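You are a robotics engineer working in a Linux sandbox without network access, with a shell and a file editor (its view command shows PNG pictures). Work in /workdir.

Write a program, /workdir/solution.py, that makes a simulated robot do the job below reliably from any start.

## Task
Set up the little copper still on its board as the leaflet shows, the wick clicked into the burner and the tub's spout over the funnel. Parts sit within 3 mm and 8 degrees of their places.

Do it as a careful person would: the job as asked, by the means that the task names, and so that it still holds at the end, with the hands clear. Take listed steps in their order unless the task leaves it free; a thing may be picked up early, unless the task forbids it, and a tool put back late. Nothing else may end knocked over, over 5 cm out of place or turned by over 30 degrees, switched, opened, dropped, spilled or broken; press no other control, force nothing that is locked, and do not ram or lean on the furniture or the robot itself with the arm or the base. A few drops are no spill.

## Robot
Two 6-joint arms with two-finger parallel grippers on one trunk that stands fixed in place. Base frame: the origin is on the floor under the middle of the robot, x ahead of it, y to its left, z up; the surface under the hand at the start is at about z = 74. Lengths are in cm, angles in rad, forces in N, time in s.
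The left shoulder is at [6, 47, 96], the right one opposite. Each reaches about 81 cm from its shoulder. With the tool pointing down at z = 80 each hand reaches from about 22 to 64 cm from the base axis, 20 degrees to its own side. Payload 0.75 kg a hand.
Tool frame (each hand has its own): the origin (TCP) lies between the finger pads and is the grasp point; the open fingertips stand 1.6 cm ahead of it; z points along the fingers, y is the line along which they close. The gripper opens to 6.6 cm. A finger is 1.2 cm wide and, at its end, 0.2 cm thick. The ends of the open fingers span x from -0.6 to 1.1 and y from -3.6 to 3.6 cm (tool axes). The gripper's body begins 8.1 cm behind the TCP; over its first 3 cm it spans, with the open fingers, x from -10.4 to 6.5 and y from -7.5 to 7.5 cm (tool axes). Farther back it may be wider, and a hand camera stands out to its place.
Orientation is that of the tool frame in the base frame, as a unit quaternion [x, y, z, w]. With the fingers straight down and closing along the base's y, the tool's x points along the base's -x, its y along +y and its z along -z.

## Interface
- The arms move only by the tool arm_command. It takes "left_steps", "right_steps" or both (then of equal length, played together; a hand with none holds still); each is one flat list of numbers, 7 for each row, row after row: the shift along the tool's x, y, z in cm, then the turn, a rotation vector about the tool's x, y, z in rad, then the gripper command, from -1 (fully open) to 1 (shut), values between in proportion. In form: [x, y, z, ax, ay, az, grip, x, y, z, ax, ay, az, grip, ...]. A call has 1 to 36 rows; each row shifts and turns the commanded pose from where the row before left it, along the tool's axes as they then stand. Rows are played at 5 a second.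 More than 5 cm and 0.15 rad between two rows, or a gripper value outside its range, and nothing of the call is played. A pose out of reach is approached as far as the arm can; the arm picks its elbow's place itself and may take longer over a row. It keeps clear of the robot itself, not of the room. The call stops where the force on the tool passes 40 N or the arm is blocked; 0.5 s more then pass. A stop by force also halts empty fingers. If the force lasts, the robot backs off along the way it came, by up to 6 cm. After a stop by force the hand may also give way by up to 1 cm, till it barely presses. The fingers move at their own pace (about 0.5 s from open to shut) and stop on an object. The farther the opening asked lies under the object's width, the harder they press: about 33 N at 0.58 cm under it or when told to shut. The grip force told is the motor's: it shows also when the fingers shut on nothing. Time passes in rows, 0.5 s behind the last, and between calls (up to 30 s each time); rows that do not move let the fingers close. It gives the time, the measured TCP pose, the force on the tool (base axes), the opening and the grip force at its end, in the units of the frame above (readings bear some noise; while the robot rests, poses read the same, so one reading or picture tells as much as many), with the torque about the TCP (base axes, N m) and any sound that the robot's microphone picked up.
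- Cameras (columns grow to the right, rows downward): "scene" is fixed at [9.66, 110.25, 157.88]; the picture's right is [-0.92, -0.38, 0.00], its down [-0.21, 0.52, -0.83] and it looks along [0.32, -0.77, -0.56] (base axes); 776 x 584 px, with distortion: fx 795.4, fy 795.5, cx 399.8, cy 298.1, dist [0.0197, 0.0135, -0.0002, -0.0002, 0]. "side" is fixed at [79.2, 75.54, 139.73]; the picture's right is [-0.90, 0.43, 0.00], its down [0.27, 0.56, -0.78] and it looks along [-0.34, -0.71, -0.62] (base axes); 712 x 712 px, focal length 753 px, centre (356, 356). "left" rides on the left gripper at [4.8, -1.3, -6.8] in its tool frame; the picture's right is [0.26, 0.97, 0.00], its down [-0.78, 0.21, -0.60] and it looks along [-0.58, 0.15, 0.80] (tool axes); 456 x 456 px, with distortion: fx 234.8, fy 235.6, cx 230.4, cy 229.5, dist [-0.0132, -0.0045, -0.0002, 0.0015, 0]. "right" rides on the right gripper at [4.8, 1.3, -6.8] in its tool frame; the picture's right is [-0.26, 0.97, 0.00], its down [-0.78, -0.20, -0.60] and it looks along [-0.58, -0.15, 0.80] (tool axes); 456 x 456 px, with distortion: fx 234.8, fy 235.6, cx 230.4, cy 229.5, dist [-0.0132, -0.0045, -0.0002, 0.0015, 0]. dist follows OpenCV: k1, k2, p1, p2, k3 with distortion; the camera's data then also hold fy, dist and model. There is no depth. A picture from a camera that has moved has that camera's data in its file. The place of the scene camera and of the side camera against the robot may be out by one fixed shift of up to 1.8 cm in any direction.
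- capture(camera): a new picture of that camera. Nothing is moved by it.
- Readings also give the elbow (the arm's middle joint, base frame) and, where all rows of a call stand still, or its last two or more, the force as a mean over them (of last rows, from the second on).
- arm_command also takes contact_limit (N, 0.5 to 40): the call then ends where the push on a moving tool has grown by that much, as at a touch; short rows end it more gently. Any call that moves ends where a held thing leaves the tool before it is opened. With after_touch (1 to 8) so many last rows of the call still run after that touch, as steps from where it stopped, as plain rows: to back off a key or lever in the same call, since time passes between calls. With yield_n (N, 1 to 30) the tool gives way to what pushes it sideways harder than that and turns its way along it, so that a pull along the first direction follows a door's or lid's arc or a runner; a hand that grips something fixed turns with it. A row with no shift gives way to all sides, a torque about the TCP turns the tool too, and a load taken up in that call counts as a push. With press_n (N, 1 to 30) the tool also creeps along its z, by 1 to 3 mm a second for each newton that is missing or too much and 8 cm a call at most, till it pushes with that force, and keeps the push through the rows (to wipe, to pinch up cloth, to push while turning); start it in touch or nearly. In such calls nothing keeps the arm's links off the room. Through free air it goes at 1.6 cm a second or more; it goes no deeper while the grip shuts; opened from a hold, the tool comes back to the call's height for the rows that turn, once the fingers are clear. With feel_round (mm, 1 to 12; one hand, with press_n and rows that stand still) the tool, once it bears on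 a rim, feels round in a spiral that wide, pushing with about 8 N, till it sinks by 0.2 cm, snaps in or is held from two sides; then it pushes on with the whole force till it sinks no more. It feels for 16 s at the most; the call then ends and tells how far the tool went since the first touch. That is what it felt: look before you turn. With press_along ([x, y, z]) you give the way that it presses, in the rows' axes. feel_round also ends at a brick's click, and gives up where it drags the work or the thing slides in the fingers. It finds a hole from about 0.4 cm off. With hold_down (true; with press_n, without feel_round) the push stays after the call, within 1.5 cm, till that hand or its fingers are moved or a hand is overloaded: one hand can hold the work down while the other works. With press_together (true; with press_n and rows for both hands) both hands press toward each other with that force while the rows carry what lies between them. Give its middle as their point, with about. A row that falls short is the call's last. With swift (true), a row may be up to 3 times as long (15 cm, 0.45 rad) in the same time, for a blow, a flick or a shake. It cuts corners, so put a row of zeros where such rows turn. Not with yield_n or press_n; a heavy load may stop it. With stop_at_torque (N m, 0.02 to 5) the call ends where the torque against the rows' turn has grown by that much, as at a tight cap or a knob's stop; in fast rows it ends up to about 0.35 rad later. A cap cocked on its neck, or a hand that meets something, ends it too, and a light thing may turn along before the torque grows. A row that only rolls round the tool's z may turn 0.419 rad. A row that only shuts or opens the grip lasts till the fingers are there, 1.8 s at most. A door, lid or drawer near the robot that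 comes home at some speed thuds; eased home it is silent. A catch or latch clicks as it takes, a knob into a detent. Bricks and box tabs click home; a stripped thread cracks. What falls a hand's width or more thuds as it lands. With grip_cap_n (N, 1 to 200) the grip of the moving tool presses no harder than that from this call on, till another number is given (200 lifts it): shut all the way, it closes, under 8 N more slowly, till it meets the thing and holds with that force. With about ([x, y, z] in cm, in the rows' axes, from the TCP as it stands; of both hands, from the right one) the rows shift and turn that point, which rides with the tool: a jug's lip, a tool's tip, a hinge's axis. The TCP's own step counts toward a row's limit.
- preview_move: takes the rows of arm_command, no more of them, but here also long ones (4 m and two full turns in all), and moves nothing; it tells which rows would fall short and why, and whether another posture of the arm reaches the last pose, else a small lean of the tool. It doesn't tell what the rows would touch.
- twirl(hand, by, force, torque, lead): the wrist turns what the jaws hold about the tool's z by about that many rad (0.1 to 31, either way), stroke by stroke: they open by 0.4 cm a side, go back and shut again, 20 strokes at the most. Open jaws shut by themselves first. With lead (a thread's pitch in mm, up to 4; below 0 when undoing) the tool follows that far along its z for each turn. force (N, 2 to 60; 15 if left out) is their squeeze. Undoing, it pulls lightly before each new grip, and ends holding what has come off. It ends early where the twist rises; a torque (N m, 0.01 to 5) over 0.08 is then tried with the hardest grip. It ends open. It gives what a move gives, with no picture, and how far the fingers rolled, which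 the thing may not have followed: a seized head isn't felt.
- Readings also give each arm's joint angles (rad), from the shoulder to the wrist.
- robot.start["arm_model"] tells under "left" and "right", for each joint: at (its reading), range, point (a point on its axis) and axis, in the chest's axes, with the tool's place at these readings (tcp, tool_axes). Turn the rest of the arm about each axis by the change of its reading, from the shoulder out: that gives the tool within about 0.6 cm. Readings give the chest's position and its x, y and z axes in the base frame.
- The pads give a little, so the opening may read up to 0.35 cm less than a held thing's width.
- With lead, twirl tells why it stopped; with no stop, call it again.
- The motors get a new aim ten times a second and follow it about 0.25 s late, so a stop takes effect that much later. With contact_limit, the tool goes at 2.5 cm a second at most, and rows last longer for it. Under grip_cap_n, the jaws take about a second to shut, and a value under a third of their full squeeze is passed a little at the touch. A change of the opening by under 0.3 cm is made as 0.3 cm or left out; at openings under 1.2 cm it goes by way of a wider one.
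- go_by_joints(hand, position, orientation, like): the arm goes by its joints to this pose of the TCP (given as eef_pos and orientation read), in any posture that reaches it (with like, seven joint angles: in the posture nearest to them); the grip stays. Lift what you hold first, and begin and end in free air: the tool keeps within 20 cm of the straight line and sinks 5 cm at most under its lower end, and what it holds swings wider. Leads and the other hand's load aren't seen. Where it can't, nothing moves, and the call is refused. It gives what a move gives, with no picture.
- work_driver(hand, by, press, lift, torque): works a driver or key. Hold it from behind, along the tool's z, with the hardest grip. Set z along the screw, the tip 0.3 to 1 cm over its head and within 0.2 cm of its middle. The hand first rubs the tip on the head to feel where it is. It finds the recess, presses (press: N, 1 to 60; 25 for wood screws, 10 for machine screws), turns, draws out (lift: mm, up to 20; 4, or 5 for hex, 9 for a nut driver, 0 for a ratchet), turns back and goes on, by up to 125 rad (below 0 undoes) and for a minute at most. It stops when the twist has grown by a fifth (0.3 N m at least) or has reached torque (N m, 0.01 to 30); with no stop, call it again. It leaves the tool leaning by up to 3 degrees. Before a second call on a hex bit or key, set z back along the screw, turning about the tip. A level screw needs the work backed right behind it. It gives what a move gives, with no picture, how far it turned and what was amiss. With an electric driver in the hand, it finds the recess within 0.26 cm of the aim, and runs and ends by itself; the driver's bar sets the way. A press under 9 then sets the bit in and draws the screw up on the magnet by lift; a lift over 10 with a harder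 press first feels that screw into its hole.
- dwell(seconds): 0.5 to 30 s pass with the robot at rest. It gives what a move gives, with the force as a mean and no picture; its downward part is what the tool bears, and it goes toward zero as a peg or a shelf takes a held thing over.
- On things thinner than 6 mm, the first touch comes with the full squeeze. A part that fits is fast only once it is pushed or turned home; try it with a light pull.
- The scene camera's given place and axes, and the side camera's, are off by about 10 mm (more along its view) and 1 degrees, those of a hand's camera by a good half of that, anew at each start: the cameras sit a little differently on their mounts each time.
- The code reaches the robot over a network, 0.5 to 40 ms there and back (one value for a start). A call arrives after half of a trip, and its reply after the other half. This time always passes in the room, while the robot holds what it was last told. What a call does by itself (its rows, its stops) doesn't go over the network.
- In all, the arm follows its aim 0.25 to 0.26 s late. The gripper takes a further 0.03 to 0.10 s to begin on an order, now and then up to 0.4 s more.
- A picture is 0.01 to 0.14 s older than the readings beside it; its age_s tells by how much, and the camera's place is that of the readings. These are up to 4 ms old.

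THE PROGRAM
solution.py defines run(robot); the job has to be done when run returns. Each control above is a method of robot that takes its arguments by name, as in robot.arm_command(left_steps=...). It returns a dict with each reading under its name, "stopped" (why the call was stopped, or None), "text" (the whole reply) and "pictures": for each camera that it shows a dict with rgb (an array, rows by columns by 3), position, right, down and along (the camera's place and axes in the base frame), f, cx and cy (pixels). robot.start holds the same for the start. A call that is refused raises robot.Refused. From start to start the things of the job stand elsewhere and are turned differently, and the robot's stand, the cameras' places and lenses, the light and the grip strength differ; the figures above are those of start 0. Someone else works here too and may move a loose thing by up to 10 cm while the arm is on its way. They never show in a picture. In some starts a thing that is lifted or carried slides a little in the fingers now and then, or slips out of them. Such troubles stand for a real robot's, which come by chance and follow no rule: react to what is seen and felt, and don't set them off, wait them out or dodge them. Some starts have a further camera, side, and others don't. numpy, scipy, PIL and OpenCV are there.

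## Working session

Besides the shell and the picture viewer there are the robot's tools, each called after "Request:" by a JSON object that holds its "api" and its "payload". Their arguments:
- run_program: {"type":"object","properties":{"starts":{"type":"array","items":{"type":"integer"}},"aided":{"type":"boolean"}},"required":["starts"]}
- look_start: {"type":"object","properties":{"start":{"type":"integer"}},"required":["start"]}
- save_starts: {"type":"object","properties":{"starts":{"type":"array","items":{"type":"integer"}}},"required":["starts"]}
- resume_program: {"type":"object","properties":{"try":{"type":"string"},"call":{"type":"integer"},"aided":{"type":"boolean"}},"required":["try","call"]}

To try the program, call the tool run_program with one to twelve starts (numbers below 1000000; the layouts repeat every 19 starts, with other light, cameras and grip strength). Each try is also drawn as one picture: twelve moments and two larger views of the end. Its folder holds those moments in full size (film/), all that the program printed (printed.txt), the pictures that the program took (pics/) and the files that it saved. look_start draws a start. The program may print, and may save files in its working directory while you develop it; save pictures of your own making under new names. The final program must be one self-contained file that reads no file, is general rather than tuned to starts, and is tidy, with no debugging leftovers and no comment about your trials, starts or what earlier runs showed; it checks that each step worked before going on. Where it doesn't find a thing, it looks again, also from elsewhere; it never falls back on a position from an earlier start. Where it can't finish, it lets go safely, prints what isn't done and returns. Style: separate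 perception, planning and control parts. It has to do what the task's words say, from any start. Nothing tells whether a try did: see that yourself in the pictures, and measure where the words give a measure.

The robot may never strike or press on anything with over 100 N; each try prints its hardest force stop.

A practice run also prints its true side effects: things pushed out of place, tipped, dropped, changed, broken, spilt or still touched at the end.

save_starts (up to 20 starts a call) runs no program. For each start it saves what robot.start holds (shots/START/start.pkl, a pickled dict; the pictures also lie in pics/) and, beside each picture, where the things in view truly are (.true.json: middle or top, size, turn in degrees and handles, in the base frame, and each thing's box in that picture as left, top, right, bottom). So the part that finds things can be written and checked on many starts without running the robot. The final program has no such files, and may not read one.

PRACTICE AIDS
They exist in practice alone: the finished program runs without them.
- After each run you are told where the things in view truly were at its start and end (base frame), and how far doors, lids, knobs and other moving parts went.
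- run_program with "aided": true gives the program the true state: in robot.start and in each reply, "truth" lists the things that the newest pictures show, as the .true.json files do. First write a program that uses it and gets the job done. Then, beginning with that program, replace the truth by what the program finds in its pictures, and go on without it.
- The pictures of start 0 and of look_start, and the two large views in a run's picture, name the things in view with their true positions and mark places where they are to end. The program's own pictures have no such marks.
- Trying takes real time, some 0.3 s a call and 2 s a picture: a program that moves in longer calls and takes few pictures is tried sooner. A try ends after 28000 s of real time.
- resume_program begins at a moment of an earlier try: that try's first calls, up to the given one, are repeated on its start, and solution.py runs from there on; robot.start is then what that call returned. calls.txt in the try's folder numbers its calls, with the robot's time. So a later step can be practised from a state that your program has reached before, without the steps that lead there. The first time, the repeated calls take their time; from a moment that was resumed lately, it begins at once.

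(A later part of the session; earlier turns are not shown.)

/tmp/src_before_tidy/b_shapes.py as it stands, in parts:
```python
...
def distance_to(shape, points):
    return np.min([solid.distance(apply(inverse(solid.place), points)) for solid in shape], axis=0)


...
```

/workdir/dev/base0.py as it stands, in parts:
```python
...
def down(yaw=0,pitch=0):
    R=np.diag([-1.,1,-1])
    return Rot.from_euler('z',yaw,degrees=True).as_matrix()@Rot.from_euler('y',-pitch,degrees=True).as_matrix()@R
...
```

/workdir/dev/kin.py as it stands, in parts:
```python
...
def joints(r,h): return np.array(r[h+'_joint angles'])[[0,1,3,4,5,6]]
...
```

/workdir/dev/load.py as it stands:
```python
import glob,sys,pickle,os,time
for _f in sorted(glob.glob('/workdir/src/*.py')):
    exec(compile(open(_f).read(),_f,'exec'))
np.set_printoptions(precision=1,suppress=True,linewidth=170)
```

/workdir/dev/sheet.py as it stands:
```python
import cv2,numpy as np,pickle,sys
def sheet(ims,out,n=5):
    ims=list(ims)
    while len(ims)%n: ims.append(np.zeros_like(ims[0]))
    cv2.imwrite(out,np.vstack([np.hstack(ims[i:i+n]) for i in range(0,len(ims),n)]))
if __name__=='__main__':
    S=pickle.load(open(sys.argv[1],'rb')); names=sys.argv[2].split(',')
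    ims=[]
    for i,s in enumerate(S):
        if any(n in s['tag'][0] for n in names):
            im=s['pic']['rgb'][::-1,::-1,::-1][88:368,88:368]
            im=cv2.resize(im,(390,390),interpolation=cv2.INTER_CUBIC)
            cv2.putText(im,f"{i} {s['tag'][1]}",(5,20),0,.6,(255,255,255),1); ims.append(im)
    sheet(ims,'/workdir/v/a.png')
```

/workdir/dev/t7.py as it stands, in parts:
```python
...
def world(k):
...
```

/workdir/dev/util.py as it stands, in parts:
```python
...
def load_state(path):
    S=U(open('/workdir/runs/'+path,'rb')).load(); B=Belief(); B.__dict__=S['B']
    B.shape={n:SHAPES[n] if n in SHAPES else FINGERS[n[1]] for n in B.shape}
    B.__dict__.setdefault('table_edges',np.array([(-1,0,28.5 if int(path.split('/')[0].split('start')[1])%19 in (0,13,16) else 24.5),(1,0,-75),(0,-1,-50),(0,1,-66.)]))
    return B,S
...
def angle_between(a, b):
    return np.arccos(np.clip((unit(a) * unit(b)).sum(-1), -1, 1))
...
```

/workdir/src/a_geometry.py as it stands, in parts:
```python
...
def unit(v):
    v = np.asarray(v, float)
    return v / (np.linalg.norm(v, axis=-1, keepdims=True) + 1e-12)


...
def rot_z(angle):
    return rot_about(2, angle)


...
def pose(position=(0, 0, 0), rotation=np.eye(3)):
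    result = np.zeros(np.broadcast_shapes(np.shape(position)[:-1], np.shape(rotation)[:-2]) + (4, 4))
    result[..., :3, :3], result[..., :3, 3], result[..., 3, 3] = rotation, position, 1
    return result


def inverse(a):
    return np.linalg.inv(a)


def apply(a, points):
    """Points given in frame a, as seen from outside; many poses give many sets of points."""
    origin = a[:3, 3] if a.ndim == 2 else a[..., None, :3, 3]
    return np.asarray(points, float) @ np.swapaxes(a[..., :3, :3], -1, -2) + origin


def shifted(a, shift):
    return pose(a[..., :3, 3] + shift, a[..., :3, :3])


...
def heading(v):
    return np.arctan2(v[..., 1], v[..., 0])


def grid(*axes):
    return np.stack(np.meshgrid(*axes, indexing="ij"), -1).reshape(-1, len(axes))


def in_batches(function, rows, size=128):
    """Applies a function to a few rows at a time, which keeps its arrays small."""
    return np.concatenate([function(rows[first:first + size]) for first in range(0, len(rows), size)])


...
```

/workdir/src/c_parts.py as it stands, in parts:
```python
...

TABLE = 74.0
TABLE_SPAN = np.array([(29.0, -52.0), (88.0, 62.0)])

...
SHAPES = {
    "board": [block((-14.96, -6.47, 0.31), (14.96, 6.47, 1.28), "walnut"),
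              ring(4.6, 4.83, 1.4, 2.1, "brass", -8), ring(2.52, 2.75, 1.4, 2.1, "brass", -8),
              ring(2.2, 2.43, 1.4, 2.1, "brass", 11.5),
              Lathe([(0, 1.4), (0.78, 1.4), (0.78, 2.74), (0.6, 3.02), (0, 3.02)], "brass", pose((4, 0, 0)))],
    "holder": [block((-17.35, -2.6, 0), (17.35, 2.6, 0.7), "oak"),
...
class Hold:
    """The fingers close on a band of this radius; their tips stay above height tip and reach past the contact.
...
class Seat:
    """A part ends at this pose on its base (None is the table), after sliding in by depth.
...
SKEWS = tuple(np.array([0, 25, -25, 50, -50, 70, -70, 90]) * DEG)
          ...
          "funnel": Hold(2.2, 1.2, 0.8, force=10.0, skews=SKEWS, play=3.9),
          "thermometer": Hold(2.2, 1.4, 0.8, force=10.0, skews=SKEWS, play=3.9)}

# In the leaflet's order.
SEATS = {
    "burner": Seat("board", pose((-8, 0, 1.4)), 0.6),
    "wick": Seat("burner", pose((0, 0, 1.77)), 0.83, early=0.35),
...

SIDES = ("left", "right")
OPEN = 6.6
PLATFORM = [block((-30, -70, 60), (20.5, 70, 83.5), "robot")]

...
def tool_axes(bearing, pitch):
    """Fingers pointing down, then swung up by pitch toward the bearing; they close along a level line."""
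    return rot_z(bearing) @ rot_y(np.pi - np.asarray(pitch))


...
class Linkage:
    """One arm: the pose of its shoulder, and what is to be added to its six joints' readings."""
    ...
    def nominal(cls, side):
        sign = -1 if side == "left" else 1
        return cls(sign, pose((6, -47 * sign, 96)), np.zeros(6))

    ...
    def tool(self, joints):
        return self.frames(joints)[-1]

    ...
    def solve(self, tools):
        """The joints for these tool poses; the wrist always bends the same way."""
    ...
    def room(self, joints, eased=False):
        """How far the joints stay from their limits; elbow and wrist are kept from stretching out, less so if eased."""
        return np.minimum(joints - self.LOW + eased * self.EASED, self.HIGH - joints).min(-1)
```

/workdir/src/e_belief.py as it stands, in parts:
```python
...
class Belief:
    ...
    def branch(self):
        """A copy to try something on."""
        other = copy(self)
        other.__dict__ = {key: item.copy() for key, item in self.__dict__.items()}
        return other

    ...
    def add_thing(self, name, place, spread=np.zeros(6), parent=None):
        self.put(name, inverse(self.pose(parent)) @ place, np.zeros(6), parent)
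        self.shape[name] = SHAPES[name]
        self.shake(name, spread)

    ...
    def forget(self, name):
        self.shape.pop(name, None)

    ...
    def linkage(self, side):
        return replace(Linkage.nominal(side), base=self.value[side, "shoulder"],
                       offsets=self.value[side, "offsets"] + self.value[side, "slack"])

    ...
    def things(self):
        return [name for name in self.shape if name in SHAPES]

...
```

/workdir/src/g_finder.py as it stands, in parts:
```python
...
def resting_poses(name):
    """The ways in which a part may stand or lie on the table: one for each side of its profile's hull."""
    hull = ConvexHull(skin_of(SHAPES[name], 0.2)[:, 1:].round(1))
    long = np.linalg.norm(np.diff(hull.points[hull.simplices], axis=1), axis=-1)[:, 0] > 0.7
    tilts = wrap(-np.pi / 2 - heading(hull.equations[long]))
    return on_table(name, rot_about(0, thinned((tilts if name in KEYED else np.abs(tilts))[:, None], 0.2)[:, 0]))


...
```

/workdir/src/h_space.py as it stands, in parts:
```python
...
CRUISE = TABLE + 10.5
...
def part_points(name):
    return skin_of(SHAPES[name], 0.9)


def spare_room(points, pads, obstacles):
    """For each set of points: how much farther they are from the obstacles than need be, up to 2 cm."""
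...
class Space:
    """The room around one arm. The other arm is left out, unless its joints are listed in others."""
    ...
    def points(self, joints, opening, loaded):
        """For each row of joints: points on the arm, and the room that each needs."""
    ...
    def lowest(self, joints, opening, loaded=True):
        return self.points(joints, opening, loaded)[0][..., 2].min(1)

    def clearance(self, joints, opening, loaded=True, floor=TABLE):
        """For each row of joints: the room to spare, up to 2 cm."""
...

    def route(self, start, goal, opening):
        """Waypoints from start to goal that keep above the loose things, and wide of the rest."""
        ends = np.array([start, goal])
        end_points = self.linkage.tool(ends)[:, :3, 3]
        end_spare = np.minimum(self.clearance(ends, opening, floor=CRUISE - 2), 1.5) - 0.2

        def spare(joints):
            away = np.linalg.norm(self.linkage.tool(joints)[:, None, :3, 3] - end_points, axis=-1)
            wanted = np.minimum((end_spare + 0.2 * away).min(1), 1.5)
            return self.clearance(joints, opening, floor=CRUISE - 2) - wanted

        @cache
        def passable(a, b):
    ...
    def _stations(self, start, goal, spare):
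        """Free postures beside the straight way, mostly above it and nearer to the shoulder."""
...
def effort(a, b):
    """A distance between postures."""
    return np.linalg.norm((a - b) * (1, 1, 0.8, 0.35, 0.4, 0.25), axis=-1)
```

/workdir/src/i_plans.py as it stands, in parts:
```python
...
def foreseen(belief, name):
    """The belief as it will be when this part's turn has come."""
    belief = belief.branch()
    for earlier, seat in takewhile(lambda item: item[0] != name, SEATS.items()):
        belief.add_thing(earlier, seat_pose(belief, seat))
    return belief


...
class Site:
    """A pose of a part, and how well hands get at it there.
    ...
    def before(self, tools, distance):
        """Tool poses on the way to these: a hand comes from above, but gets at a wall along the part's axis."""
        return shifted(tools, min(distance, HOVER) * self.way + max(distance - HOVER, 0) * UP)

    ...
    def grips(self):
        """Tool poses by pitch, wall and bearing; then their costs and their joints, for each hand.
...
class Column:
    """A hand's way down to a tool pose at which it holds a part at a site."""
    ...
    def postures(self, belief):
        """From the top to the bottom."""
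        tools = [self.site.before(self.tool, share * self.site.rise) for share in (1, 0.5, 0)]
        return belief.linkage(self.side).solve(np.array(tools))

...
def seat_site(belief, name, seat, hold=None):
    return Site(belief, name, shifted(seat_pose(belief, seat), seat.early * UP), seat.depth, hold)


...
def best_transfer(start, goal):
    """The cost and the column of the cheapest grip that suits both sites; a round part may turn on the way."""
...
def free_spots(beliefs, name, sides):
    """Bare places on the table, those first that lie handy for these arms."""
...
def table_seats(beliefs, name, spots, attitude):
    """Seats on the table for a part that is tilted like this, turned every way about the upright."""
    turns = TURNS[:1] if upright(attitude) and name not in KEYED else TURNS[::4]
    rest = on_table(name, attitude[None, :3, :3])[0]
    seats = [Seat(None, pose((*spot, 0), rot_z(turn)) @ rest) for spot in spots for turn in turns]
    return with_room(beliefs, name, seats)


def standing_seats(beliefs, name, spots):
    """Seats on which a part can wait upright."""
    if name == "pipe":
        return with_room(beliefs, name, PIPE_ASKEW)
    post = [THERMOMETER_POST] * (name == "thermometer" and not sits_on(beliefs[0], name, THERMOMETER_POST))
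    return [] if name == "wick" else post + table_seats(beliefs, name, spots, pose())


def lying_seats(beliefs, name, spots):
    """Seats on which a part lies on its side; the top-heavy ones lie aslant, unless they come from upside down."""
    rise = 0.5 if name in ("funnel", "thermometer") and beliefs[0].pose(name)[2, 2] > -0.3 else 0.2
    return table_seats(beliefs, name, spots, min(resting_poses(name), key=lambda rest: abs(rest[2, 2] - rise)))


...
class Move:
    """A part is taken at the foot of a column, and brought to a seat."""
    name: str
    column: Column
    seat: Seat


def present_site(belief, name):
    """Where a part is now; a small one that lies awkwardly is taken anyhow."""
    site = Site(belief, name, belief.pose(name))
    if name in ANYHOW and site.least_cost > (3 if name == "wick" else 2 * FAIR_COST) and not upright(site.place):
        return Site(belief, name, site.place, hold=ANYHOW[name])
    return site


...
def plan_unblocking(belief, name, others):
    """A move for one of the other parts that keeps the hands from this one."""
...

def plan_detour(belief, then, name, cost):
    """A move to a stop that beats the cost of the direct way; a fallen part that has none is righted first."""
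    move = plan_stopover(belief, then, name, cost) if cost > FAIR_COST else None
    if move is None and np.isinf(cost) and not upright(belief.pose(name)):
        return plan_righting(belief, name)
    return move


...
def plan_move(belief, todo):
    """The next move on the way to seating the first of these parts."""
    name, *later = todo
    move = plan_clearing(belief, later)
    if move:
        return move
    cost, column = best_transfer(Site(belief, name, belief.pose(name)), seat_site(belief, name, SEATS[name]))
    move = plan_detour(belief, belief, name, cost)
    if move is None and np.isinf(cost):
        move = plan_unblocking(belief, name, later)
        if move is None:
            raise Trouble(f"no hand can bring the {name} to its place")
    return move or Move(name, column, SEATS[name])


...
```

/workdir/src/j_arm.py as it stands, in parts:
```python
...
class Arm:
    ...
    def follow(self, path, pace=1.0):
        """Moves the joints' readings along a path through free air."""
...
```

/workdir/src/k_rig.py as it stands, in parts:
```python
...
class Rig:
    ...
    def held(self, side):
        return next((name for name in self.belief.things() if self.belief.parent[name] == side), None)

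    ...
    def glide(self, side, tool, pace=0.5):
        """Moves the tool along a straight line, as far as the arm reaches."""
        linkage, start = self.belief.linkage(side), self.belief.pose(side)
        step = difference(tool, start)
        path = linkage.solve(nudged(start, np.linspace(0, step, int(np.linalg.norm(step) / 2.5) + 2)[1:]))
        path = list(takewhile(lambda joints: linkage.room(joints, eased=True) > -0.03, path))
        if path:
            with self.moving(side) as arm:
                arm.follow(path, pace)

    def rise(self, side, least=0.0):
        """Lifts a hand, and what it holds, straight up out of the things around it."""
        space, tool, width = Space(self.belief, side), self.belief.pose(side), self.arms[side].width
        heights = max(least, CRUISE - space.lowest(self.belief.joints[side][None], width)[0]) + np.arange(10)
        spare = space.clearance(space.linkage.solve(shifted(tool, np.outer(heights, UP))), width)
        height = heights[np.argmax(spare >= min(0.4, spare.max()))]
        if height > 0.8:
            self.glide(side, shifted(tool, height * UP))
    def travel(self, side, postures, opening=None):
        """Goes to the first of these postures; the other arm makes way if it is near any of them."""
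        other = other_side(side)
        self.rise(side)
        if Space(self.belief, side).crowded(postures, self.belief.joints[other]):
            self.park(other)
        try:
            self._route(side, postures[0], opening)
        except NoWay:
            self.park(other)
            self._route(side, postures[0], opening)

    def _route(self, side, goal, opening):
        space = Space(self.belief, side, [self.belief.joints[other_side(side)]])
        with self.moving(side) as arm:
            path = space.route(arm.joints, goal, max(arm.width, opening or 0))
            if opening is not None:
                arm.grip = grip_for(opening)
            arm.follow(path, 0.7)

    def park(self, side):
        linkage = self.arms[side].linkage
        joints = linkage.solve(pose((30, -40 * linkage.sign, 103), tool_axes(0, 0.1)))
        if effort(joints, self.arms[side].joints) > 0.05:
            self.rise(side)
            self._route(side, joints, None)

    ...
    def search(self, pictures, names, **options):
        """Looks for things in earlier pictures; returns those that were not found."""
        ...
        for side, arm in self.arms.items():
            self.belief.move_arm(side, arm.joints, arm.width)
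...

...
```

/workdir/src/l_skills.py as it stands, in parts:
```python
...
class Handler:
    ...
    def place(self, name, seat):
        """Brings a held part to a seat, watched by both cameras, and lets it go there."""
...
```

```bash
cd /workdir && cat > dev/t418.py <<'E'
exec(open('/workdir/dev/util.py').read())
for st in (735,743):
    B,S=load_state('056_start418/state_%d.pkl'%st)
    L=B.linkage('left'); j=B.joints['left']; print('joints',j,'room',L.room(j),'tool',B.pose('left')[:3,3],B.pose('left')[:3,2])
    sp=Space(B,'left',[B.joints['right']])
    print('clear',sp.clearance(j[None],6.6),sp.clearance(j[None],6.6,floor=CRUISE-2),'lowest',sp.lowest(j[None],6.6))
    N=Linkage.nominal('left'); goal=N.solve(pose((30,40,103),tool_axes(0,.1)))
    path=np.linspace(j,goal,30); print(sp.clearance(path,6.6,floor=CRUISE-2))
    try: print(sp.route(j,goal,6.6))
    except NoWay as e: print(e)
    for n in B.things(): print(n,B.pose(n)[:3,3],end='; ')
    print()
E
OMP_NUM_THREADS=1 python dev/t418.py
```

```text
joints [ 0.73  0.92  0.67 -0.07  1.13 -0.  ] room 0.1174467862665709 tool [55.99  4.6  90.71] [ 0.3  -0.25 -0.92]
clear [0.66] [0.66] lowest [88.96]
[0.66 0.35 0.13 1.31 1.38 1.67 1.77 0.85 1.15 2.   2.   2.   2.   2.   2.   2.   2.   2.   2.   2.   2.   2.   2.   2.   2.   2.   2.   2.   2.   2.  ]
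no free way for the left arm
holder [35.12  0.96 74.02]; pipe [35.23 -2.09 75.  ]; board [53.08  4.67 74.  ]; leaflet [72.72  9.43 74.  ]; boiler [53.13 12.62 80.99]; tub [53.01  0.73 83.19]; trivet [53.12 12.68 75.41]; pillar [53.05  0.68 75.39]; coil [64.05  0.79 77.18]; helmet [53.06 12.63 88.98]; burner [53.   12.76 75.43]; flask [52.94 -6.88 75.39]; thermometer [39.69 15.47 73.99]; sieve [53.13 12.78 88.44]; funnel [52.94 -6.88 79.95]; wick [53.   12.76 77.18]; 
joints [ 0.74  0.94  0.64 -0.07  1.13  0.  ] room 0.08893776649909069 tool [56.13  4.05 90.36] [ 0.31 -0.25 -0.92]
clear [0.6] [0.6] lowest [88.62]
[ 0.6   0.45 -0.14  1.15  1.52  1.66  1.9   1.13  0.97  1.87  2.    2.    2.    2.    2.    2.    2.    2.    2.    2.    2.    2.    2.    2.    2.    2.    2.    2.    2.    2.  ]
no free way for the left arm
holder [35.12  0.96 74.02]; pipe [35.23 -2.09 75.  ]; board [53.08  4.67 74.  ]; leaflet [72.72  9.43 74.  ]; boiler [53.13 12.62 80.99]; tub [53.01  0.73 83.19]; trivet [53.12 12.68 75.41]; pillar [53.05  0.68 75.39]; coil [64.06  0.8  77.17]; helmet [53.06 12.63 88.98]; burner [53.   12.76 75.43]; flask [52.94 -6.88 75.39]; thermometer [39.69 15.47 73.99]; sieve [53.12 12.78 88.44]; funnel [52.94 -6.88 79.95]; wick [53.   12.76 77.18]; 
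```

```bash
cd /workdir && cat > dev/t418.py <<'E'
exec(open('/workdir/dev/util.py').read())
for st in (735,743):
    B,S=load_state('056_start418/state_%d.pkl'%st)
    L=B.linkage('left'); j=B.joints['left']
    sp=Space(B,'left',[B.joints['right']])
    N=Linkage.nominal('left'); goal=N.solve(pose((30,40,103),tool_axes(0,.1)))
    ends=np.array([j,goal]); ep=L.tool(ends)[:,:3,3]; es=np.minimum(sp.clearance(ends,6.6,floor=CRUISE-2),1.5)-.2
    def spare(q):
        away=np.linalg.norm(L.tool(q)[:,None,:3,3]-ep,axis=-1)
        return sp.clearance(q,6.6,floor=CRUISE-2)-np.minimum((es+.2*away).min(1),1.5)
    sts=sp._stations(j,goal,spare); print(len(sts))
    print(np.array([spare(np.linspace(j,s,int(effort(j,s)/.035)+3)).min() for s in sts]))
    print(np.array([effort(j,s) for s in sts]))
    for n in B.things():
        pts,pads=sp.points(j[None],6.6,True); r=spare_room(pts,pads,[(SHAPES[n],B.pose(n),1.5*(n=='leaflet'))])
        if r[0]<2: print(n,r)
    d=np.random.default_rng(0); q=j+d.normal(size=(60,6))*.1; q=q[L.room(q)>.02]; q=q[spare(q)>0]; print(len(q),np.array([spare(np.linspace(j,s,int(effort(j,s)/.035)+3)).min() for s in q]))
E
OMP_NUM_THREADS=1 python dev/t418.py
```

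```text
36
[-0.58 -1.72 -1.16 -0.84 -0.95 -1.45 -0.97 -0.76 -1.15 -0.96 -0.86 -1.12 -0.99 -0.8  -4.45 -0.73 -1.16 -0.89 -1.17 -0.85 -1.02 -0.39 -0.95 -0.86 -0.77 -1.12 -1.05 -1.15 -0.56 -0.86 -1.05 -1.15 -0.75
 -0.96 -1.14 -0.36]
[0.99 0.77 2.12 1.94 1.25 1.91 1.12 2.03 1.96 0.74 2.12 0.51 1.9  1.53 0.96 0.8  1.52 1.7  0.78 2.09 1.94 0.93 1.71 1.43 1.06 1.22 1.71 1.22 0.38 1.31 1.74 1.35 1.6  1.24 0.98 1.64]
tub [1.]
helmet [0.66]
10 [-1.13 -2.12 -0.07  0.1   0.2  -0.6  -1.19  0.2  -1.44 -0.09]
36
[-0.99 -1.7  -0.97 -0.94 -1.08 -1.51 -1.15 -0.77 -1.26 -0.91 -0.92 -1.26 -0.83 -0.97 -4.16 -0.65 -1.19 -0.96 -1.2  -0.74 -0.93 -0.17 -0.75 -0.8  -1.1  -1.25 -1.25 -1.21 -0.38 -0.93 -1.25 -1.05 -0.78
 -1.01 -1.29 -0.17]
[1.   0.78 2.15 1.97 1.27 1.93 1.14 2.06 2.   0.76 2.14 0.53 1.93 1.55 0.98 0.81 1.54 1.73 0.8  2.12 1.97 0.95 1.73 1.46 1.08 1.24 1.74 1.24 0.39 1.32 1.77 1.37 1.62 1.27 0.99 1.67]
tub [1.14]
helmet [0.6]
7 [-0.98 -2.63 -0.02 -1.49  0.2  -1.59  0.2 ]
```

```bash
cd /workdir && python - <<'E'
from dev.ed import sub
sub('src/h_space.py','''    def route(self, start, goal, opening):
        """Waypoints from start to goal that keep above the loose things, and wide of the rest."""''',
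'''    def route(self, start, goal, opening, berth):
        """Waypoints from start to goal that keep above the loose things, and give the rest this berth."""''',
'floor=CRUISE - 2), 1.5) - 0.2','floor=CRUISE - 2), berth) - 0.2',
'(end_spare + 0.2 * away).min(1), 1.5)','(end_spare + 0.2 * away).min(1), berth)')
sub('src/k_rig.py','''            self.park(other)
            self._route(side, postures[0], opening)

    def _route(self, side, goal, opening):
''','''            self.park(other)
            self._get_through(side, postures[0], opening)

    def _route(self, side, goal, opening, berth=1.5, pace=0.7):
''','max(arm.width, opening or 0))','max(arm.width, opening or 0), berth)',
'''            arm.follow(path, 0.7)
''','''            arm.follow(path, pace)

    def _get_through(self, side, goal, opening):
        """Takes a wide route if there is one, or else slowly a narrow one."""
        try:
            self._route(side, goal, opening)
        except NoWay:
            self._route(side, goal, opening, 0.1, 0.25)
''','''            self.rise(side)
            self._route(side, joints, None)''','''            self.rise(side)
            self._get_through(side, joints, None)''')
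E
cat > dev/t418.py <<'E'
exec(open('/workdir/dev/util.py').read())
for st in (735,739,743):
    B,S=load_state('056_start418/state_%d.pkl'%st)
    L=B.linkage('left'); j=B.joints['left']
    sp=Space(B,'left',[B.joints['right']])
    N=Linkage.nominal('left'); goal=N.solve(pose((30,40,103),tool_axes(0,.1)))
    for b in (1.5,.8,.4,.1):
        try: print(st,b,len(sp.route(j,goal,6.6,b)))
        except NoWay as e: print(st,b,e)
E
OMP_NUM_THREADS=1 python dev/t418.py; grep -n "\.route(" dev/*.py src/*.py
```

```text
735 1.5 no free way for the left arm
735 0.8 no free way for the left arm
735 0.4 2
735 0.1 2
739 1.5 no free way for the left arm
739 0.8 no free way for the left arm
739 0.4 2
739 0.1 1
743 1.5 no free way for the left arm
743 0.8 no free way for the left arm
743 0.4 2
743 0.1 2
dev/final_041.py:2078:            path = space.route(arm.joints, goal, max(arm.width, opening or 0))
dev/final_055.py:2225:            path = space.route(arm.joints, goal, max(arm.width, opening or 0))
dev/t418.py:8:        try: print(st,b,len(sp.route(j,goal,6.6,b)))
dev/t8.py:7:sp=Space(B,'right',[B.joints['left']]); path=sp.route(B.joints['right'],j,OPEN); print(np.array(path))
src/k_rig.py:81:            path = space.route(arm.joints, goal, max(arm.width, opening or 0), berth)
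```

```bash
cd /workdir && sed -i 's/self._route(side, goal, opening, 0.1, 0.25)/self._route(side, goal, opening, 0.3, 0.25)/' src/k_rig.py && cat dev/t7.py && sed -n 1,75p src/g_finder.py && grep -h "left the tool" runs/0[3-5]*/log.txt | wc -l && for f in runs/0[3-5]*/log.txt; do grep -A3 "left the tool" $f | grep -o "give_up [a-z]*" | head -1 | sed "s|^|$f |"; done | awk '{print $3}' | sort | uniq -c
```

```text
exec(open('/workdir/dev/util.py').read())
import json
def world(k):
    st=pickle.load(open(f'/workdir/shots/{k}/start.pkl','rb')); T=pickle.load(open('/workdir/dev/layouts.pkl','rb'))[k]
    B=Belief()
    for h in SIDES:
        q=Linkage.nominal(h).solve(pose((30,-38*Linkage.nominal(h).sign,103),tool_axes(0,.1)))
        B.add_arm(h,q,inverse(Linkage.nominal(h).tool(jr(st,h)))@Picture(h,st['pictures'][h]).told); B.move_arm(h,q,6.6)
    for n,p in T.items(): B.add_thing(n,p,np.zeros(6))
    B.table_edges=np.array([(-1,0,28.5 if k in (0,13,16) or (k in (3,7,10,12,17) and T['holder'][0,3]>32.5) else 24),(1,0,-75),(0,-1,-50),(0,1,-66.)])
    return B,T
if __name__=='__main__':
  for k in map(int,sys.argv[2:]):
    B,T=world(k); t0=time.time(); line=''; todo=[n for n in SEATS]
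    while len(todo)>13-int(sys.argv[1]) and todo:
        n=todo[0]
        try: m=plan_move(B,todo)
        except Trouble as e:
            line+=' %s XX'%n[:3]; B.add_thing(n,seat_pose(B,SEATS[n]),np.zeros(6)); todo.pop(0); continue
        n=m.name; h=m.column.side; g=seat_pose(B,m.seat); B.joints[h]=m.column.postures(B)[-1]; B.hand_over(n,h)
        try: c=plan_watched_drop(B,n,m.column.site.hold,m.seat)
        except Trouble: line+=' DROPFAIL'; c=m.column
        line+=' %s %s%d'%(n[:3],h[0],round(angle_between(-c.tool[:3,2],UP)/DEG))
        r1,r2=[B.linkage(h).room(x.postures(B)).min() for x in (m.column,c)]
        if r1<.13: line+='[P%.2f]'%r1
        if r2<.13: line+='[D%.2f]'%r2
        if m.seat is SEATS[n]:
            todo.pop(0); P=c.postures(B); B.joints[h]=P[0]; tg=g[:3,3]+m.seat.depth*UP; o=other_side(h)
            vc,q=plan_view(B,o,**watch_wishes(B,c,m.seat))
            if q is None: line+='(-)'
            else:
                d=tg-(B.linkage(o).tool(q)@B.value[o,'camera'])[:3,3]
                line+='(%.0f)'%vc
        else: line+='->%d,%d'%tuple(g[:2,3])+('/%d'%(heading(m.seat.place[:3,0])/DEG) if n=='pipe' else '')+('/s%d'%(np.arcsin((inverse(B.value[n]))[2,1])/DEG) if n=='wick' else '')
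        B.add_thing(n,g,np.zeros(6))
    print(k,line,round(time.time()-t0),flush=True)

# =====================================================================================
# Perception: finding a thing whose pose is unknown, first by its colours, then by its edges
# =====================================================================================


class Sought:
    """A thing with whatever rides on it, and about a hundred spots on it with their paints."""

    def __init__(self, belief, name):
        self.names = [name] + [other for other in belief.things() if other != name and belief.root(other) == name]
        self.shape = list(SHAPES[name])
        for rider in self.names[1:]:
            self.shape += placed(SHAPES[rider], inverse(belief.pose(name)) @ belief.pose(rider))
        spacings = np.array([0.3 + solid.reach / 20 for solid in self.shape])
        skins = [skin_of([solid], spacing) for solid, spacing in zip(self.shape, spacings)]
        areas = [len(skin) for skin in skins] * spacings ** 2
        dice = np.random.default_rng(0)
        spots = [(point, solid.paint) for solid, skin, share in zip(self.shape, skins, areas / areas.sum())
                 for point in dice.permutation(skin)[:int(min(7, 50 / len(skins)) + 80 * share)]]
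        self.spots, self.paints = (np.array(column) for column in zip(*spots))
        self.middle = self.spots.mean(0)
        self.extent = np.linalg.norm(self.spots - self.middle, axis=1).mean()


@cache
def resting_poses(name):
    """The ways in which a part may stand or lie on the table: one for each side of its profile's hull."""
    hull = ConvexHull(skin_of(SHAPES[name], 0.2)[:, 1:].round(1))
    long = np.linalg.norm(np.diff(hull.points[hull.simplices], axis=1), axis=-1)[:, 0] > 0.7
    tilts = wrap(-np.pi / 2 - heading(hull.equations[long]))
    return on_table(name, rot_about(0, thinned((tilts if name in KEYED else np.abs(tilts))[:, None], 0.2)[:, 0]))


def on_table(name, turns):
    return pose(np.outer(TABLE - (skin_of(SHAPES[name], 0.3) @ turns[:, 2].T).min(0), UP), turns)


class Clues:
    """What a picture's colours show that the known things do not explain."""

    def __init__(self, belief, picture, sought):
        belief.recall(picture)
        self.picture, self.sought, self.view = picture, sought, belief.pose((picture.side, "camera"))
        solids = belief.solids(skip=[(picture.side, "palm")])
        eye, (columns, rows) = self.view[:3, 3], picture.size // 4
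        rays = picture.rays(self.view, grid(np.arange(rows), np.arange(columns))[:, ::-1] * 4 + 1.5)
        depth, which = cast(solids, eye, rays)
        ground = (eye + rays * (eye[2] - TABLE) / np.maximum(-rays[:, 2:], 1e-3))[:, :2]
        outside = ((ground < TABLE_SPAN[0]) | (ground > TABLE_SPAN[1])).any(1)
        depth[outside & ~picture.table_top[::2, ::2].ravel()] = 0

        def widened(values):
            wide = cv2.dilate(values.reshape(rows, columns).astype(np.float32), np.ones((3, 3)))
            return cv2.resize(wide, picture.tints.shape[1::-1], interpolation=cv2.INTER_NEAREST)

        self.depth = -widened(-np.minimum(depth, 1e3))
        shown = np.array([solid.paint for solid, _ in solids] + ["table"])[which]
        explained = np.maximum(picture.paints["table"], np.max(list(picture.paints.values()), axis=0) - 4)
        for paint in set(shown):
            explained = np.maximum(explained, np.where(widened(shown == paint), picture.paints[paint], -9))
        kinds, self.kind = np.unique(sought.paints, return_inverse=True)
        gains = [cv2.GaussianBlur(np.clip((picture.paints[paint] - explained) / 3, -1, 1), (0, 0), 0.6)
                 for paint in kinds]
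        self.main = gains[self.kind[0]]
        gains = [gain if paint == "table" else np.maximum(gain, np.minimum(self.main, 0.4))
                 for gain, paint in zip(gains, kinds)]
        window = (int(2.2 * sought.extent * picture.focal[0] / (eye[2] - TABLE)) | 1,) * 2
        self.gains = np.array([gain - gain.clip(0) * cv2.blur(gain.clip(0), window) for gain in gains])

    def guesses(self, rests, count, dice):
        """Poses that put some spot of the thing onto a pixel of its main paint."""
        pixels = np.argwhere((self.gains[self.kind[0]] > 0.3) & (self.depth > 8))[:, ::-1] * 2 + 0.5
        if not len(pixels):
            return np.zeros((0, 4, 4))
34
      1 coil
      1 flask
      2 helmet
      1 pipe
      1 thermometer
      1 tub
```

```bash
cd /workdir && for f in runs/0[2-5]*/log.txt; do grep -o "give_up [a-z]*" $f | sed "s|^|$f |"; done | awk '{print $3}' | sort | uniq -c; grep -l "give_up pipe" runs/0*/log.txt; for f in $(grep -l "give_up pipe" runs/0*/log.txt); do echo $f; grep "found \['pipe\|give_up pipe\|INJECT" $f | cut -c1-170 | head -8; tail -1 $(dirname $f)/printed.txt; done; cat > dev/t9.py <<'E'
exec(open('/workdir/dev/t7.py').read().split("if __name__")[0])
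print([ (r[:3,2].round(2),r[2,3].round(2)) for r in resting_poses('pipe')])
for k in map(int,sys.argv[1:]):
    B,T=world(k); B=foreseen(B,'pipe'); d=np.random.default_rng(k)
    rest=min(resting_poses('pipe'),key=lambda r:abs(r[2,2]))
    spots=free_spots([B],'pipe',['left'])
    seats=table_seats([B],'pipe',spots[:10],rest)
    for s in d.choice(seats,2):
        b=B.branch(); b.add_thing('pipe',s.place); t=time.time()
        try: m=plan_move(b,['pipe','thermometer']); print(k,s.place[:3,3],m.name,m.seat.base,m.seat.place[:3,3],m.seat.place[2,2].round(2),int(time.time()-t))
        except Trouble as e: print(k,s.place[:3,3],e,present_site(b,'pipe').least_cost,int(time.time()-t))
E
OMP_NUM_THREADS=1 timeout 500 python dev/t9.py 1 2 4
```

```text
      1 coil
      2 flask
      4 funnel
      3 helmet
      5 pipe
      7 thermometer
      8 tub
      1 wick
runs/032_start3/log.txt
runs/043_start13/log.txt
runs/043_start15/log.txt
runs/043_start2/log.txt
runs/043_start9/log.txt
runs/032_start3/log.txt
 942.9 c897  give_up pipe
 962.3 c905   found ['pipe'] 2 {'pipe': (0.99, [32.8, 9.0, 73.6], 12, 29)} 30.7s
The still is set up.
runs/043_start13/log.txt
 118.3 c48   INJECT thermometer
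 574.6 c479   INJECT funnel
 791.8 c703   INJECT pipe
 793.7 c705  give_up pipe
 801.6 c711   found ['pipe'] 2 {'pipe': (0.93, [33.3, 7.2, 75.0], 0, -90)} 33.4s
The still is set up.
runs/043_start15/log.txt
  99.8 c50   INJECT thermometer
 762.6 c803   INJECT funnel
1059.1 c1082   INJECT pipe
1060.9 c1084  give_up pipe
1071.2 c1090   found ['pipe'] 2 {'pipe': (1.03, [28.6, 10.3, 75.0], 0, -95)} 35.2s
Not done: thermometer
runs/043_start2/log.txt
  95.0 c41   INJECT thermometer
 576.0 c533   INJECT funnel
 826.6 c796   INJECT pipe
 828.9 c798  give_up pipe
 846.4 c806   found ['pipe'] 2 {'pipe': (1.03, [30.6, -3.7, 75.0], 0, -90)} 36.1s
Not done: thermometer
runs/043_start9/log.txt
 481.5 c450   INJECT funnel
 751.2 c739   INJECT pipe
 753.4 c741  give_up pipe
 769.1 c748   found ['pipe'] 2 {'pipe': (1.06, [28.6, -6.0, 74.9], 0, -93)} 25.9s
 864.2 c819   INJECT thermometer
The still is set up.
[(array([ 0.  ,  1.  , -0.04]), np.float64(75.12)), (array([ 0.  , -1.  , -0.04]), np.float64(75.12)), (array([ 0.,  0., -1.]), np.float64(83.07)), (array([ 0.  , -0.95,  0.32]), np.float64(74.48)), (array([ 0., -0.,  1.]), np.float64(74.0)), (array([0.  , 0.93, 0.37]), np.float64(74.36))]
1 [46.   36.   75.12] no hand can bring the pipe to its place 2.0920491999652593 34
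1 [52.   34.   75.12] pipe coil [-6.    0.    7.21] 1.0 8
2 [54.   46.   75.12] pipe coil [-6.    0.    7.21] 1.0 9
2 [52.   34.   75.12] no hand can bring the pipe to its place 2.2412105074780553 36
4 [52.   54.   75.12] pipe coil [-6.    0.    7.21] 1.0 11
4 [38.   46.   75.12] no hand can bring the pipe to its place 3.124476294583188 43
```

```bash
cd /workdir && cat > dev/t9b.py <<'E'
exec(open('/workdir/dev/t7.py').read().split("if __name__")[0])
for k in map(int,sys.argv[1:]):
    B,T=world(k); B=foreseen(B,'pipe'); d=np.random.default_rng(k)
    rest=min(resting_poses('pipe'),key=lambda r:abs(r[2,2]))
    spots=free_spots([B],'pipe',['left'])
    seats=table_seats([B],'pipe',spots[:10],rest)
    print('holder',B.pose('holder')[:3,3],heading(B.pose('holder')[:3,0])/DEG,'board',B.pose('board')[:3,3],heading(B.pose('board')[:3,0])/DEG)
    for s in d.choice(seats,2):
        b=B.branch(); b.add_thing('pipe',s.place); st=present_site(b,'pipe'); goal=seat_site(b,'pipe',SEATS['pipe'])
        c=st.grips[1]; print(k,s.place[:3,3],'z->',int(heading(s.place[:3,2])/DEG),'direct',best_transfer(st,goal)[0])
        print('  start grips',[(SIDES[i][0],int(PITCHES[p]/DEG),int(TURNS[t]/DEG),round(c[i,p,0,t],1)) for i,p,_,t in np.argwhere(np.isfinite(c))][:24])
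        ss=standing_seats([b],'pipe',spots); print('  stops',len(ss),[(round(best_transfer(st,x:=seat_site(b,'pipe',q))[0],1),round(best_transfer(x,goal)[0],1)) for q in ss])
E
OMP_NUM_THREADS=1 timeout 500 python dev/t9b.py 1 4 | sed 's/np.float64//g'
```

```text
holder [31.1 -6.1 74. ] -89.0 board [46.5  0.9 74. ] -80.0
1 [46.   36.   75.12] z-> -30 direct inf
  start grips [('l', 75, 80, (7.8)), ('l', 75, 90, (5.4)), ('l', 75, 100, (6.2)), ('l', 90, 90, (2.5)), ('l', 90, 100, (3.9)), ('l', 105, 90, (2.1)), ('l', 105, 100, (3.5)), ('l', -75, 260, (7.2)), ('l', -75, 270, (6.1))]
  stops 3 [((inf), (0.7)), ((inf), (0.9)), ((inf), (5.5))]
1 [52.   34.   75.12] z-> 130 direct 8.106329467524318
  start grips [('l', 52, 80, (9.1)), ('l', 52, 90, (5.9)), ('l', 52, 100, (7.6)), ('l', 59, 80, (11.4)), ('l', 59, 90, (6.2)), ('l', 59, 100, (6.8)), ('l', 75, 90, (5.4)), ('l', 75, 100, (5.4)), ('l', 90, 90, (3.4)), ('l', 90, 100, (4.7)), ('l', 105, 90, (3.1)), ('l', 105, 100, (4.4)), ('l', -44, 270, (4.6)), ('l', -44, 280, (5.6)), ('l', -52, 270, (3.7)), ('l', -52, 280, (5.1)), ('l', -59, 260, (10.2)), ('l', -59, 270, (4.3)), ('l', -59, 280, (4.6)), ('l', -75, 270, (3.7)), ('l', -75, 280, (3.8)), ('l', -90, 280, (3.9)), ('l', -105, 280, (4.5))]
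  stops 3 [((inf), (0.7)), ((inf), (0.9)), ((inf), (5.5))]
holder [28.6  3.4 74. ] -90.0 board [52.6  3.  74. ] -97.0
4 [52.   54.   75.12] z-> 170 direct 10.429066710750032
  start grips [('l', 52, 90, (9.4)), ('l', 52, 100, (8.1)), ('l', 59, 100, (8.1)), ('l', 75, 100, (6.5)), ('l', 90, 90, (3.8)), ('l', 90, 100, (4.9)), ('l', 105, 90, (4.8)), ('l', 105, 100, (4.5)), ('l', -44, 280, (6.2)), ('l', -52, 270, (7.7)), ('l', -52, 280, (5.9)), ('l', -59, 280, (6.1)), ('l', -75, 280, (4.6)), ('l', -90, 280, (3.9)), ('l', -105, 280, (4.5))]
  stops 9 [((inf), (2.1)), ((15.8), (2.2)), ((inf), (2.3)), ((inf), (2.4)), ((inf), (2.5)), ((inf), (2.7)), ((inf), (3.1)), ((inf), (3.7)), ((17.3), (4.9))]
4 [38.   46.   75.12] z-> -150 direct inf
  start grips [('l', 105, 90, (3.1)), ('l', 105, 100, (9.0)), ('l', -75, 260, (4.2)), ('l', -75, 270, (7.2)), ('l', -105, 280, (4.5))]
  stops 9 [((inf), (2.1)), ((inf), (2.2)), ((inf), (2.3)), ((inf), (2.4)), ((inf), (2.5)), ((inf), (2.7)), ((inf), (3.1)), ((inf), (3.7)), ((inf), (4.9))]
```

```bash
cd /workdir && cat > dev/moves.py <<'E'
import glob,re,ast,numpy as np
for f in sorted(glob.glob('/workdir/runs/0[3-5]*/log.txt')):
    first={}; held=set(); out=[]
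    for l in open(f):
        m=re.search(r' pick (\w+) col',l)
        m2=re.search(r' place (\w+) ',l)
        if m2: held.add(m2.group(1))
        m=re.search(r"found \[.*?\] \d+ (\{.*\})",l)
        if m:
            for n,(s,p,t,h) in ast.literal_eval(m.group(1)).items():
                p=np.array(p[:2])
                if n in first and n not in held and np.linalg.norm(p-first[n])>2.5:
                    r=lambda p:min(np.hypot(p[0]-6,p[1]-y) for y in(47,-47))
                    out.append('%s %s->%s d%.0f r%.0f->%.0f'%(n,first[n].round().astype(int),p.round().astype(int),np.linalg.norm(p-first[n]),r(first[n]),r(p)))
                first[n]=p
    if out: print(f.split('/')[3],out)
E
python dev/moves.py; python - <<'E'
import pickle,numpy as np
T=pickle.load(open('/workdir/dev/layouts.pkl','rb'))
rs=[]
for k in range(19):
    r={n:min(np.hypot(p[0,3]-6,p[1,3]-y) for y in (47,-47)) for n,p in T[k].items() if n not in('leaflet','board','holder','pipe')}
    print(k,' '.join('%s%.0f'%(n[:3],v) for n,v in sorted(r.items(),key=lambda x:-x[1])[:4]),end=' | ')
E
```

```text
032_start11 ['flask [ 36 -17]->[ 36 -24] d7 r42->38']
032_start16 ['wick [70 32]->[67 33] d3 r65->63']
037_start11 ['holder [30 13]->[32  9] d4 r42->46', 'thermometer [29 22]->[69 16] d40 r34->70']
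037_start4 ['tub [ 33 -25]->[ 40 -36] d14 r35->36']
040_start8 ['wick [67 26]->[31 20] d37 r65->37']
042_start222 ['thermometer [67 12]->[63 19] d8 r70->64']
042_start223 ['boiler [56 39]->[58 46] d7 r50->52']
042_start227 ['wick [31 44]->[33 44] d3 r25->27']
043_start13 ['trivet [45 32]->[44 41] d9 r42->39']
043_start15 ['thermometer [62  6]->[56  5] d6 r70->65']
043_start2 ['thermometer [60  1]->[62  2] d3 r71->72']
044_start244 ['flask [ 45 -20]->[ 38 -17] d8 r48->44']
045_start263 ['sieve [41 55]->[47 59] d8 r36->43']
050_start137 ['wick [30 31]->[32 29] d3 r29->31']
050_start301 ['burner [49 49]->[42 44] d9 r43->36']
050_start303 ['wick [33 45]->[39 48] d7 r27->33']
050_start305 ['boiler [52 26]->[58 23] d7 r51->57']
054_start301 ['trivet [35 36]->[41 43] d9 r31->35']
054_start331 ['flask [ 60 -26]->[ 52 -30] d8 r58->50']
055_start403 ['helmet [56 54]->[53 48] d6 r50->47']
055_start411 ['tub [ 71 -25]->[ 77 -21] d8 r69->76']
055_start412 ['tub [ 56 -19]->[ 43 -28] d15 r57->42']
056_start400 ['trivet [38 25]->[32 26] d6 r39->33']
056_start406 ['boiler [54 36]->[56 32] d5 r49->53', 'tub [ 51 -29]->[ 55 -19] d11 r49->56']
056_start408 ['coil [ 28 -40]->[ 37 -44] d9 r23->31']
056_start409 ['sieve [33 53]->[29 55] d5 r28->24']
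056_start410 ['flask [ 36 -17]->[ 34 -20] d3 r42->39']
056_start413 ['sieve [32 45]->[36 54] d10 r26->31']
056_start414 ['tub [ 53 -13]->[ 42 -11] d11 r58->51']
056_start417 ['wick [30 44]->[33 45] d3 r24->27', 'helmet [67 54]->[59 53] d8 r61->53']
056_start418 ['flask [ 63 -18]->[ 59 -14] d5 r64->62']
0 coi71 sie70 fla64 pil59 | 1 the72 sie58 tub51 boi51 | 2 the71 tub61 wic60 boi58 | 3 wic72 the66 coi63 boi53 | 4 boi54 pil52 the50 hel49 | 5 coi67 sie60 hel58 wic51 | 6 coi67 fla66 hel62 boi56 | 7 sie64 the61 boi48 tub48 | 8 tub66 fla58 boi50 hel49 | 9 pil63 hel57 tub55 boi53 | 10 coi70 tub62 fun57 boi54 | 11 hel65 pil59 tub59 sie58 | 12 tub69 hel67 sie55 wic51 | 13 the70 hel62 pil58 tub58 | 14 tub66 wic61 fla59 pil55 | 15 fun70 tub58 wic57 boi51 | 16 tub65 wic63 fun54 hel53 | 17 wic67 pil63 sie60 tub56 | 18 hel61 tub60 fla57 fun51 | 
```

```bash
cd /workdir && cat > dev/tug.py <<'E'
exec(open('/workdir/dev/t7.py').read().split("if __name__")[0])
def edge_grips(belief,name,side,count=4000):
    dice,place=np.random.default_rng(0),belief.pose(name)
    outward=heading(place[:3,3]-Linkage.nominal(side).base[:3,3])
    axes=tool_axes(outward+dice.uniform(-.4,.4,count),dice.uniform(.3,1.25,count))
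    tips=apply(place,dice.choice(part_points(name),count)+dice.normal(0,.4,(count,3)))
    steps=np.arange(-6.4,6.4,.1)
    gaps=in_batches(lambda p:distance_to(SHAPES[name],apply(inverse(place),p)),(tips[:,None]+steps[:,None]*axes[:,None,:,1]).reshape(-1,3),20000).reshape(count,-1)
    first,last=(gaps<.05).argmax(1),len(steps)-1-(gaps<.05)[:,::-1].argmax(1)
    rows=np.arange(count)
    square=np.minimum(gaps[rows,np.maximum(first-4,0)]-gaps[rows,np.maximum(first-1,0)],gaps[rows,np.minimum(last+4,len(steps)-1)]-gaps[rows,np.minimum(last+1,len(steps)-1)])/.3
    width=steps[last]-steps[first]
    tools=pose(tips+axes[...,1]*(steps[last]+steps[first])[:,None]/2-axes@(.19,0,1.4),axes)
    ok=(square>.72)&(width<6)
    return tools[ok],width[ok]
def rate(belief,name,side):
    tools,w=edge_grips(belief,name,side); site=Site(belief,name,belief.pose(name),hold=Hold(3,0,0))
    c,j=site.rate(side,tools,eased=True); sp=Space(belief,side); ok=np.isfinite(c)
    for g in (0,1.2,2.5,4.5):
        if ok.any(): ok[ok]=sp.clearance(sp.linkage.solve(site.before(tools[ok],g)),OPEN)>0.05
    return tools[ok],w[ok],c[ok]
if __name__=='__main__':
  B,T=world(7)
  for n in list(B.things()): B.forget(n)
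  for n in SEATS:
    if n=='pipe': continue
    a=b=0
    for r in np.arange(70,82,.5):
        rest=resting_poses(n); P=pose((6+r*np.cos(.35),-47+r*np.sin(.35),74)) if n not in('wick','thermometer','funnel') else shifted(min(rest,key=lambda p:abs(p[2,2]-.4*(n!='wick'))),(6+r*np.cos(.35),-47+r*np.sin(.35),0))
        B.add_thing(n,P)
        if r-a<1.1 or not a:
            if np.isfinite(present_site(B,n).least_cost): a=r
        t,w,c=rate(B,n,'right')
        if len(t): b=r; k=(len(t),w[c.argmin()].round(1),t[c.argmin(),2,3].round(1))
        elif r>b+1: break
    B.forget(n); print(n,a,b,k,flush=True)
E
OMP_NUM_THREADS=1 timeout 570 python dev/tug.py | sed 's/np.float64//g'
```

```text
burner 72.5 75.5 (3, (3.6), (77.0))
wick 73.0 74.5 (12, (0.9), (76.6))
trivet 75.5 78.0 (1, (0.4), (80.9))
boiler 76.5 78.5 (3, (4.0), (82.5))
sieve 73.5 75.0 (5, (1.0), (77.9))
helmet 75.0 77.0 (1, (1.5), (81.3))
flask 73.5 76.0 (12, (1.7), (80.0))
funnel 73.5 76.0 (4, (1.2), (76.8))
pillar 75.0 78.5 (3, (3.9), (82.3))
tub 73.0 79.5 (1, (5.0), (82.3))
coil 76.0 77.5 (3, (4.6), (80.0))
thermometer 73.5 76.5 (1, (1.4), (77.2))
```

```bash
cd /workdir && python - <<'E'
from dev.ed import sub
sub('src/c_parts.py','''          "thermometer": Hold(2.2, 1.4, 0.8, force=10.0, skews=SKEWS, play=3.9)}
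''','''          "thermometer": Hold(2.2, 1.4, 0.8, force=10.0, skews=SKEWS, play=3.9)}

# The hold for dragging a part by its edge, with the fingers wide open at first.
BY_THE_EDGE = Hold(OPEN / 2, 0.0, 0.0, force=12.0, lean=0.8)
''','''TABLE = 74.0
''','''TABLE, OPEN = 74.0, 6.6
''','''SIDES = ("left", "right")
OPEN = 6.6
''','''SIDES = ("left", "right")
''')
sub('src/i_plans.py','''    """Seats on which a part lies on its side; the top-heavy ones lie aslant, unless they come from upside down."""
''','''    """Seats on which a part lies on its side; the top-heavy ones lie aslant, unless they come from upside down."""
    if name == "pipe":
        return table_seats(beliefs, name, spots, beliefs[0].pose(name))
''','''    """A part is taken at the foot of a column, and brought to a seat."""
    name: str
    column: Column
    seat: Seat
''','''    """A part is taken at the foot of a column, and carried or dragged to a seat."""
    name: str
    column: Column
    seat: Seat
    dragged: bool = False
''','''def plan_detour(''','''def edge_grips(site, side):
    """Tool poses at which the fingertips pinch a part anywhere, and how squarely they meet its faces there."""
    dice, linkage = np.random.default_rng(len(site.belief.failed_grips.get(site.name, ()))), site.belief.linkage(side)
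    bearing, pitch = dice.uniform((-0.6, 0.2), (0.6, 1.25), (30000, 2)).T
    axes = tool_axes(heading(site.place[:3, 3] - linkage.base[:3, 3]) + bearing, pitch)
    tips = apply(site.place, dice.choice(part_points(site.name), len(axes)) + dice.normal(0, 0.4, (len(axes), 3)))
    tools = pose(tips - axes @ (0.19, 0, 1.4), axes)
    tools = tools[linkage.room(linkage.solve(tools), eased=True) > 0][:3000]
    steps = np.arange(-OPEN, OPEN, 0.1)
    lines = apply(inverse(site.place) @ tools, grid([0.19], steps, [1.4])).reshape(-1, 3)
    gaps = in_batches(lambda points: distance_to(SHAPES[site.name], points), lines, 20000).reshape(-1, len(steps))
    ends = np.c_[(gaps < 0.05).argmax(1), len(steps) - 1 - (gaps < 0.05)[:, ::-1].argmax(1)]
    near, far = (np.take_along_axis(gaps, np.clip(ends + (-out, out), 0, len(steps) - 1), 1) for out in (1, 4))
    squareness = np.where(np.ptp(steps[ends], axis=1) < OPEN - 0.6, (far - near).min(1) / 0.3, 0)
    return shifted(tools, steps[ends].mean(1)[:, None] * tools[:, :3, 1]), squareness


def plan_drag(belief, name):
    """A move that drags a part, which no proper hold can be had on, toward a shoulder."""
    site = Site(belief, name, belief.pose(name), hold=BY_THE_EDGE)
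    points, moves = apply(site.place, part_points(name)), []
    for side in SIDES:
        inward = (belief.linkage(side).base - site.place)[:3, 3] * (1, 1, 0)
        if not 50 < np.linalg.norm(inward) < 90:
            continue
        tools, squareness = edge_grips(site, side)
        costs = site.rate(side, tools, eased=True)[0] + 30 * (1 - squareness) + 0.3 * (tools[:, 2, 3] - TABLE)
        whole, rest = Space(belief, side), Space(belief, side, skip=[name])
        for index in np.argsort(costs)[:np.isfinite(costs).sum()]:
            way_down = whole.linkage.solve(shifted(tools[index], np.outer((0, 1.2, 2.5, 4.5), UP)))
            if squareness[index] < 0.72 or whole.clearance(way_down, OPEN).min() < 0.05:
                continue
            for length, turn in product((9, 6, 3.5), np.arange(-60, 61, 20) * DEG):
                shifts = np.outer(np.linspace(0, length, 7), rot_z(turn) @ unit(inward))
                spare = spare_room(points + shifts[:, None], np.full(len(points), 0.5), rest.obstacles)
                if (spare.min() >= min(spare[0] - 0.05, 0)
                        and rest.clearance(rest.linkage.solve(shifted(tools[index], shifts)), OPEN).min() > 0):
                    move = Move(name, Column(side, tools[index], site), Seat(None, shifted(site.place, shifts[-1])), True)
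                    moves.append((costs[index] - length * np.cos(turn), move))
            if len(moves) > 20:
                break
    return min(moves, key=lambda pair: pair[0])[1] if moves else None


def plan_detour(''','''        move = plan_unblocking(belief, name, later)
''','''        move = plan_unblocking(belief, name, later) or plan_drag(belief, name)
''')
E
cat > dev/t10.py <<'E'
exec(open('/workdir/dev/util.py').read())
for p in sys.argv[1:]:
    B,S=load_state(p); n=S['job']['todo'][0]; t=time.time(); m=plan_drag(B,n)
    print(p,n,B.pose(n)[:3,3],m and (m.column.side,m.column.tool[:3,3],angle_between(-m.column.tool[:3,2],UP)/DEG,m.seat.place[:3,3],m.column.postures(B)[-1]),time.time()-t)
E
ls runs/055_start411/state_7* | tr '\n' ' '; OMP_NUM_THREADS=1 python dev/t10.py 055_start411/state_781.pkl 056_start418/state_730.pkl
```

```text
runs/055_start411/state_703.pkl runs/055_start411/state_768.pkl runs/055_start411/state_774.pkl runs/055_start411/state_781.pkl runs/055_start411/state_789.pkl 055_start411/state_781.pkl tub [ 77.38 -20.7   74.  ] ('right', array([ 74.2 , -18.52,  82.77]), np.float64(54.53123225531718), array([ 68.91, -23.76,  74.  ]), array([ 0.35,  1.13,  0.75,  0.38,  0.38, -0.36])) 1.4415614604949951
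056_start418/state_730.pkl coil [64.13  0.96 77.2 ] None 1.743300437927246
```

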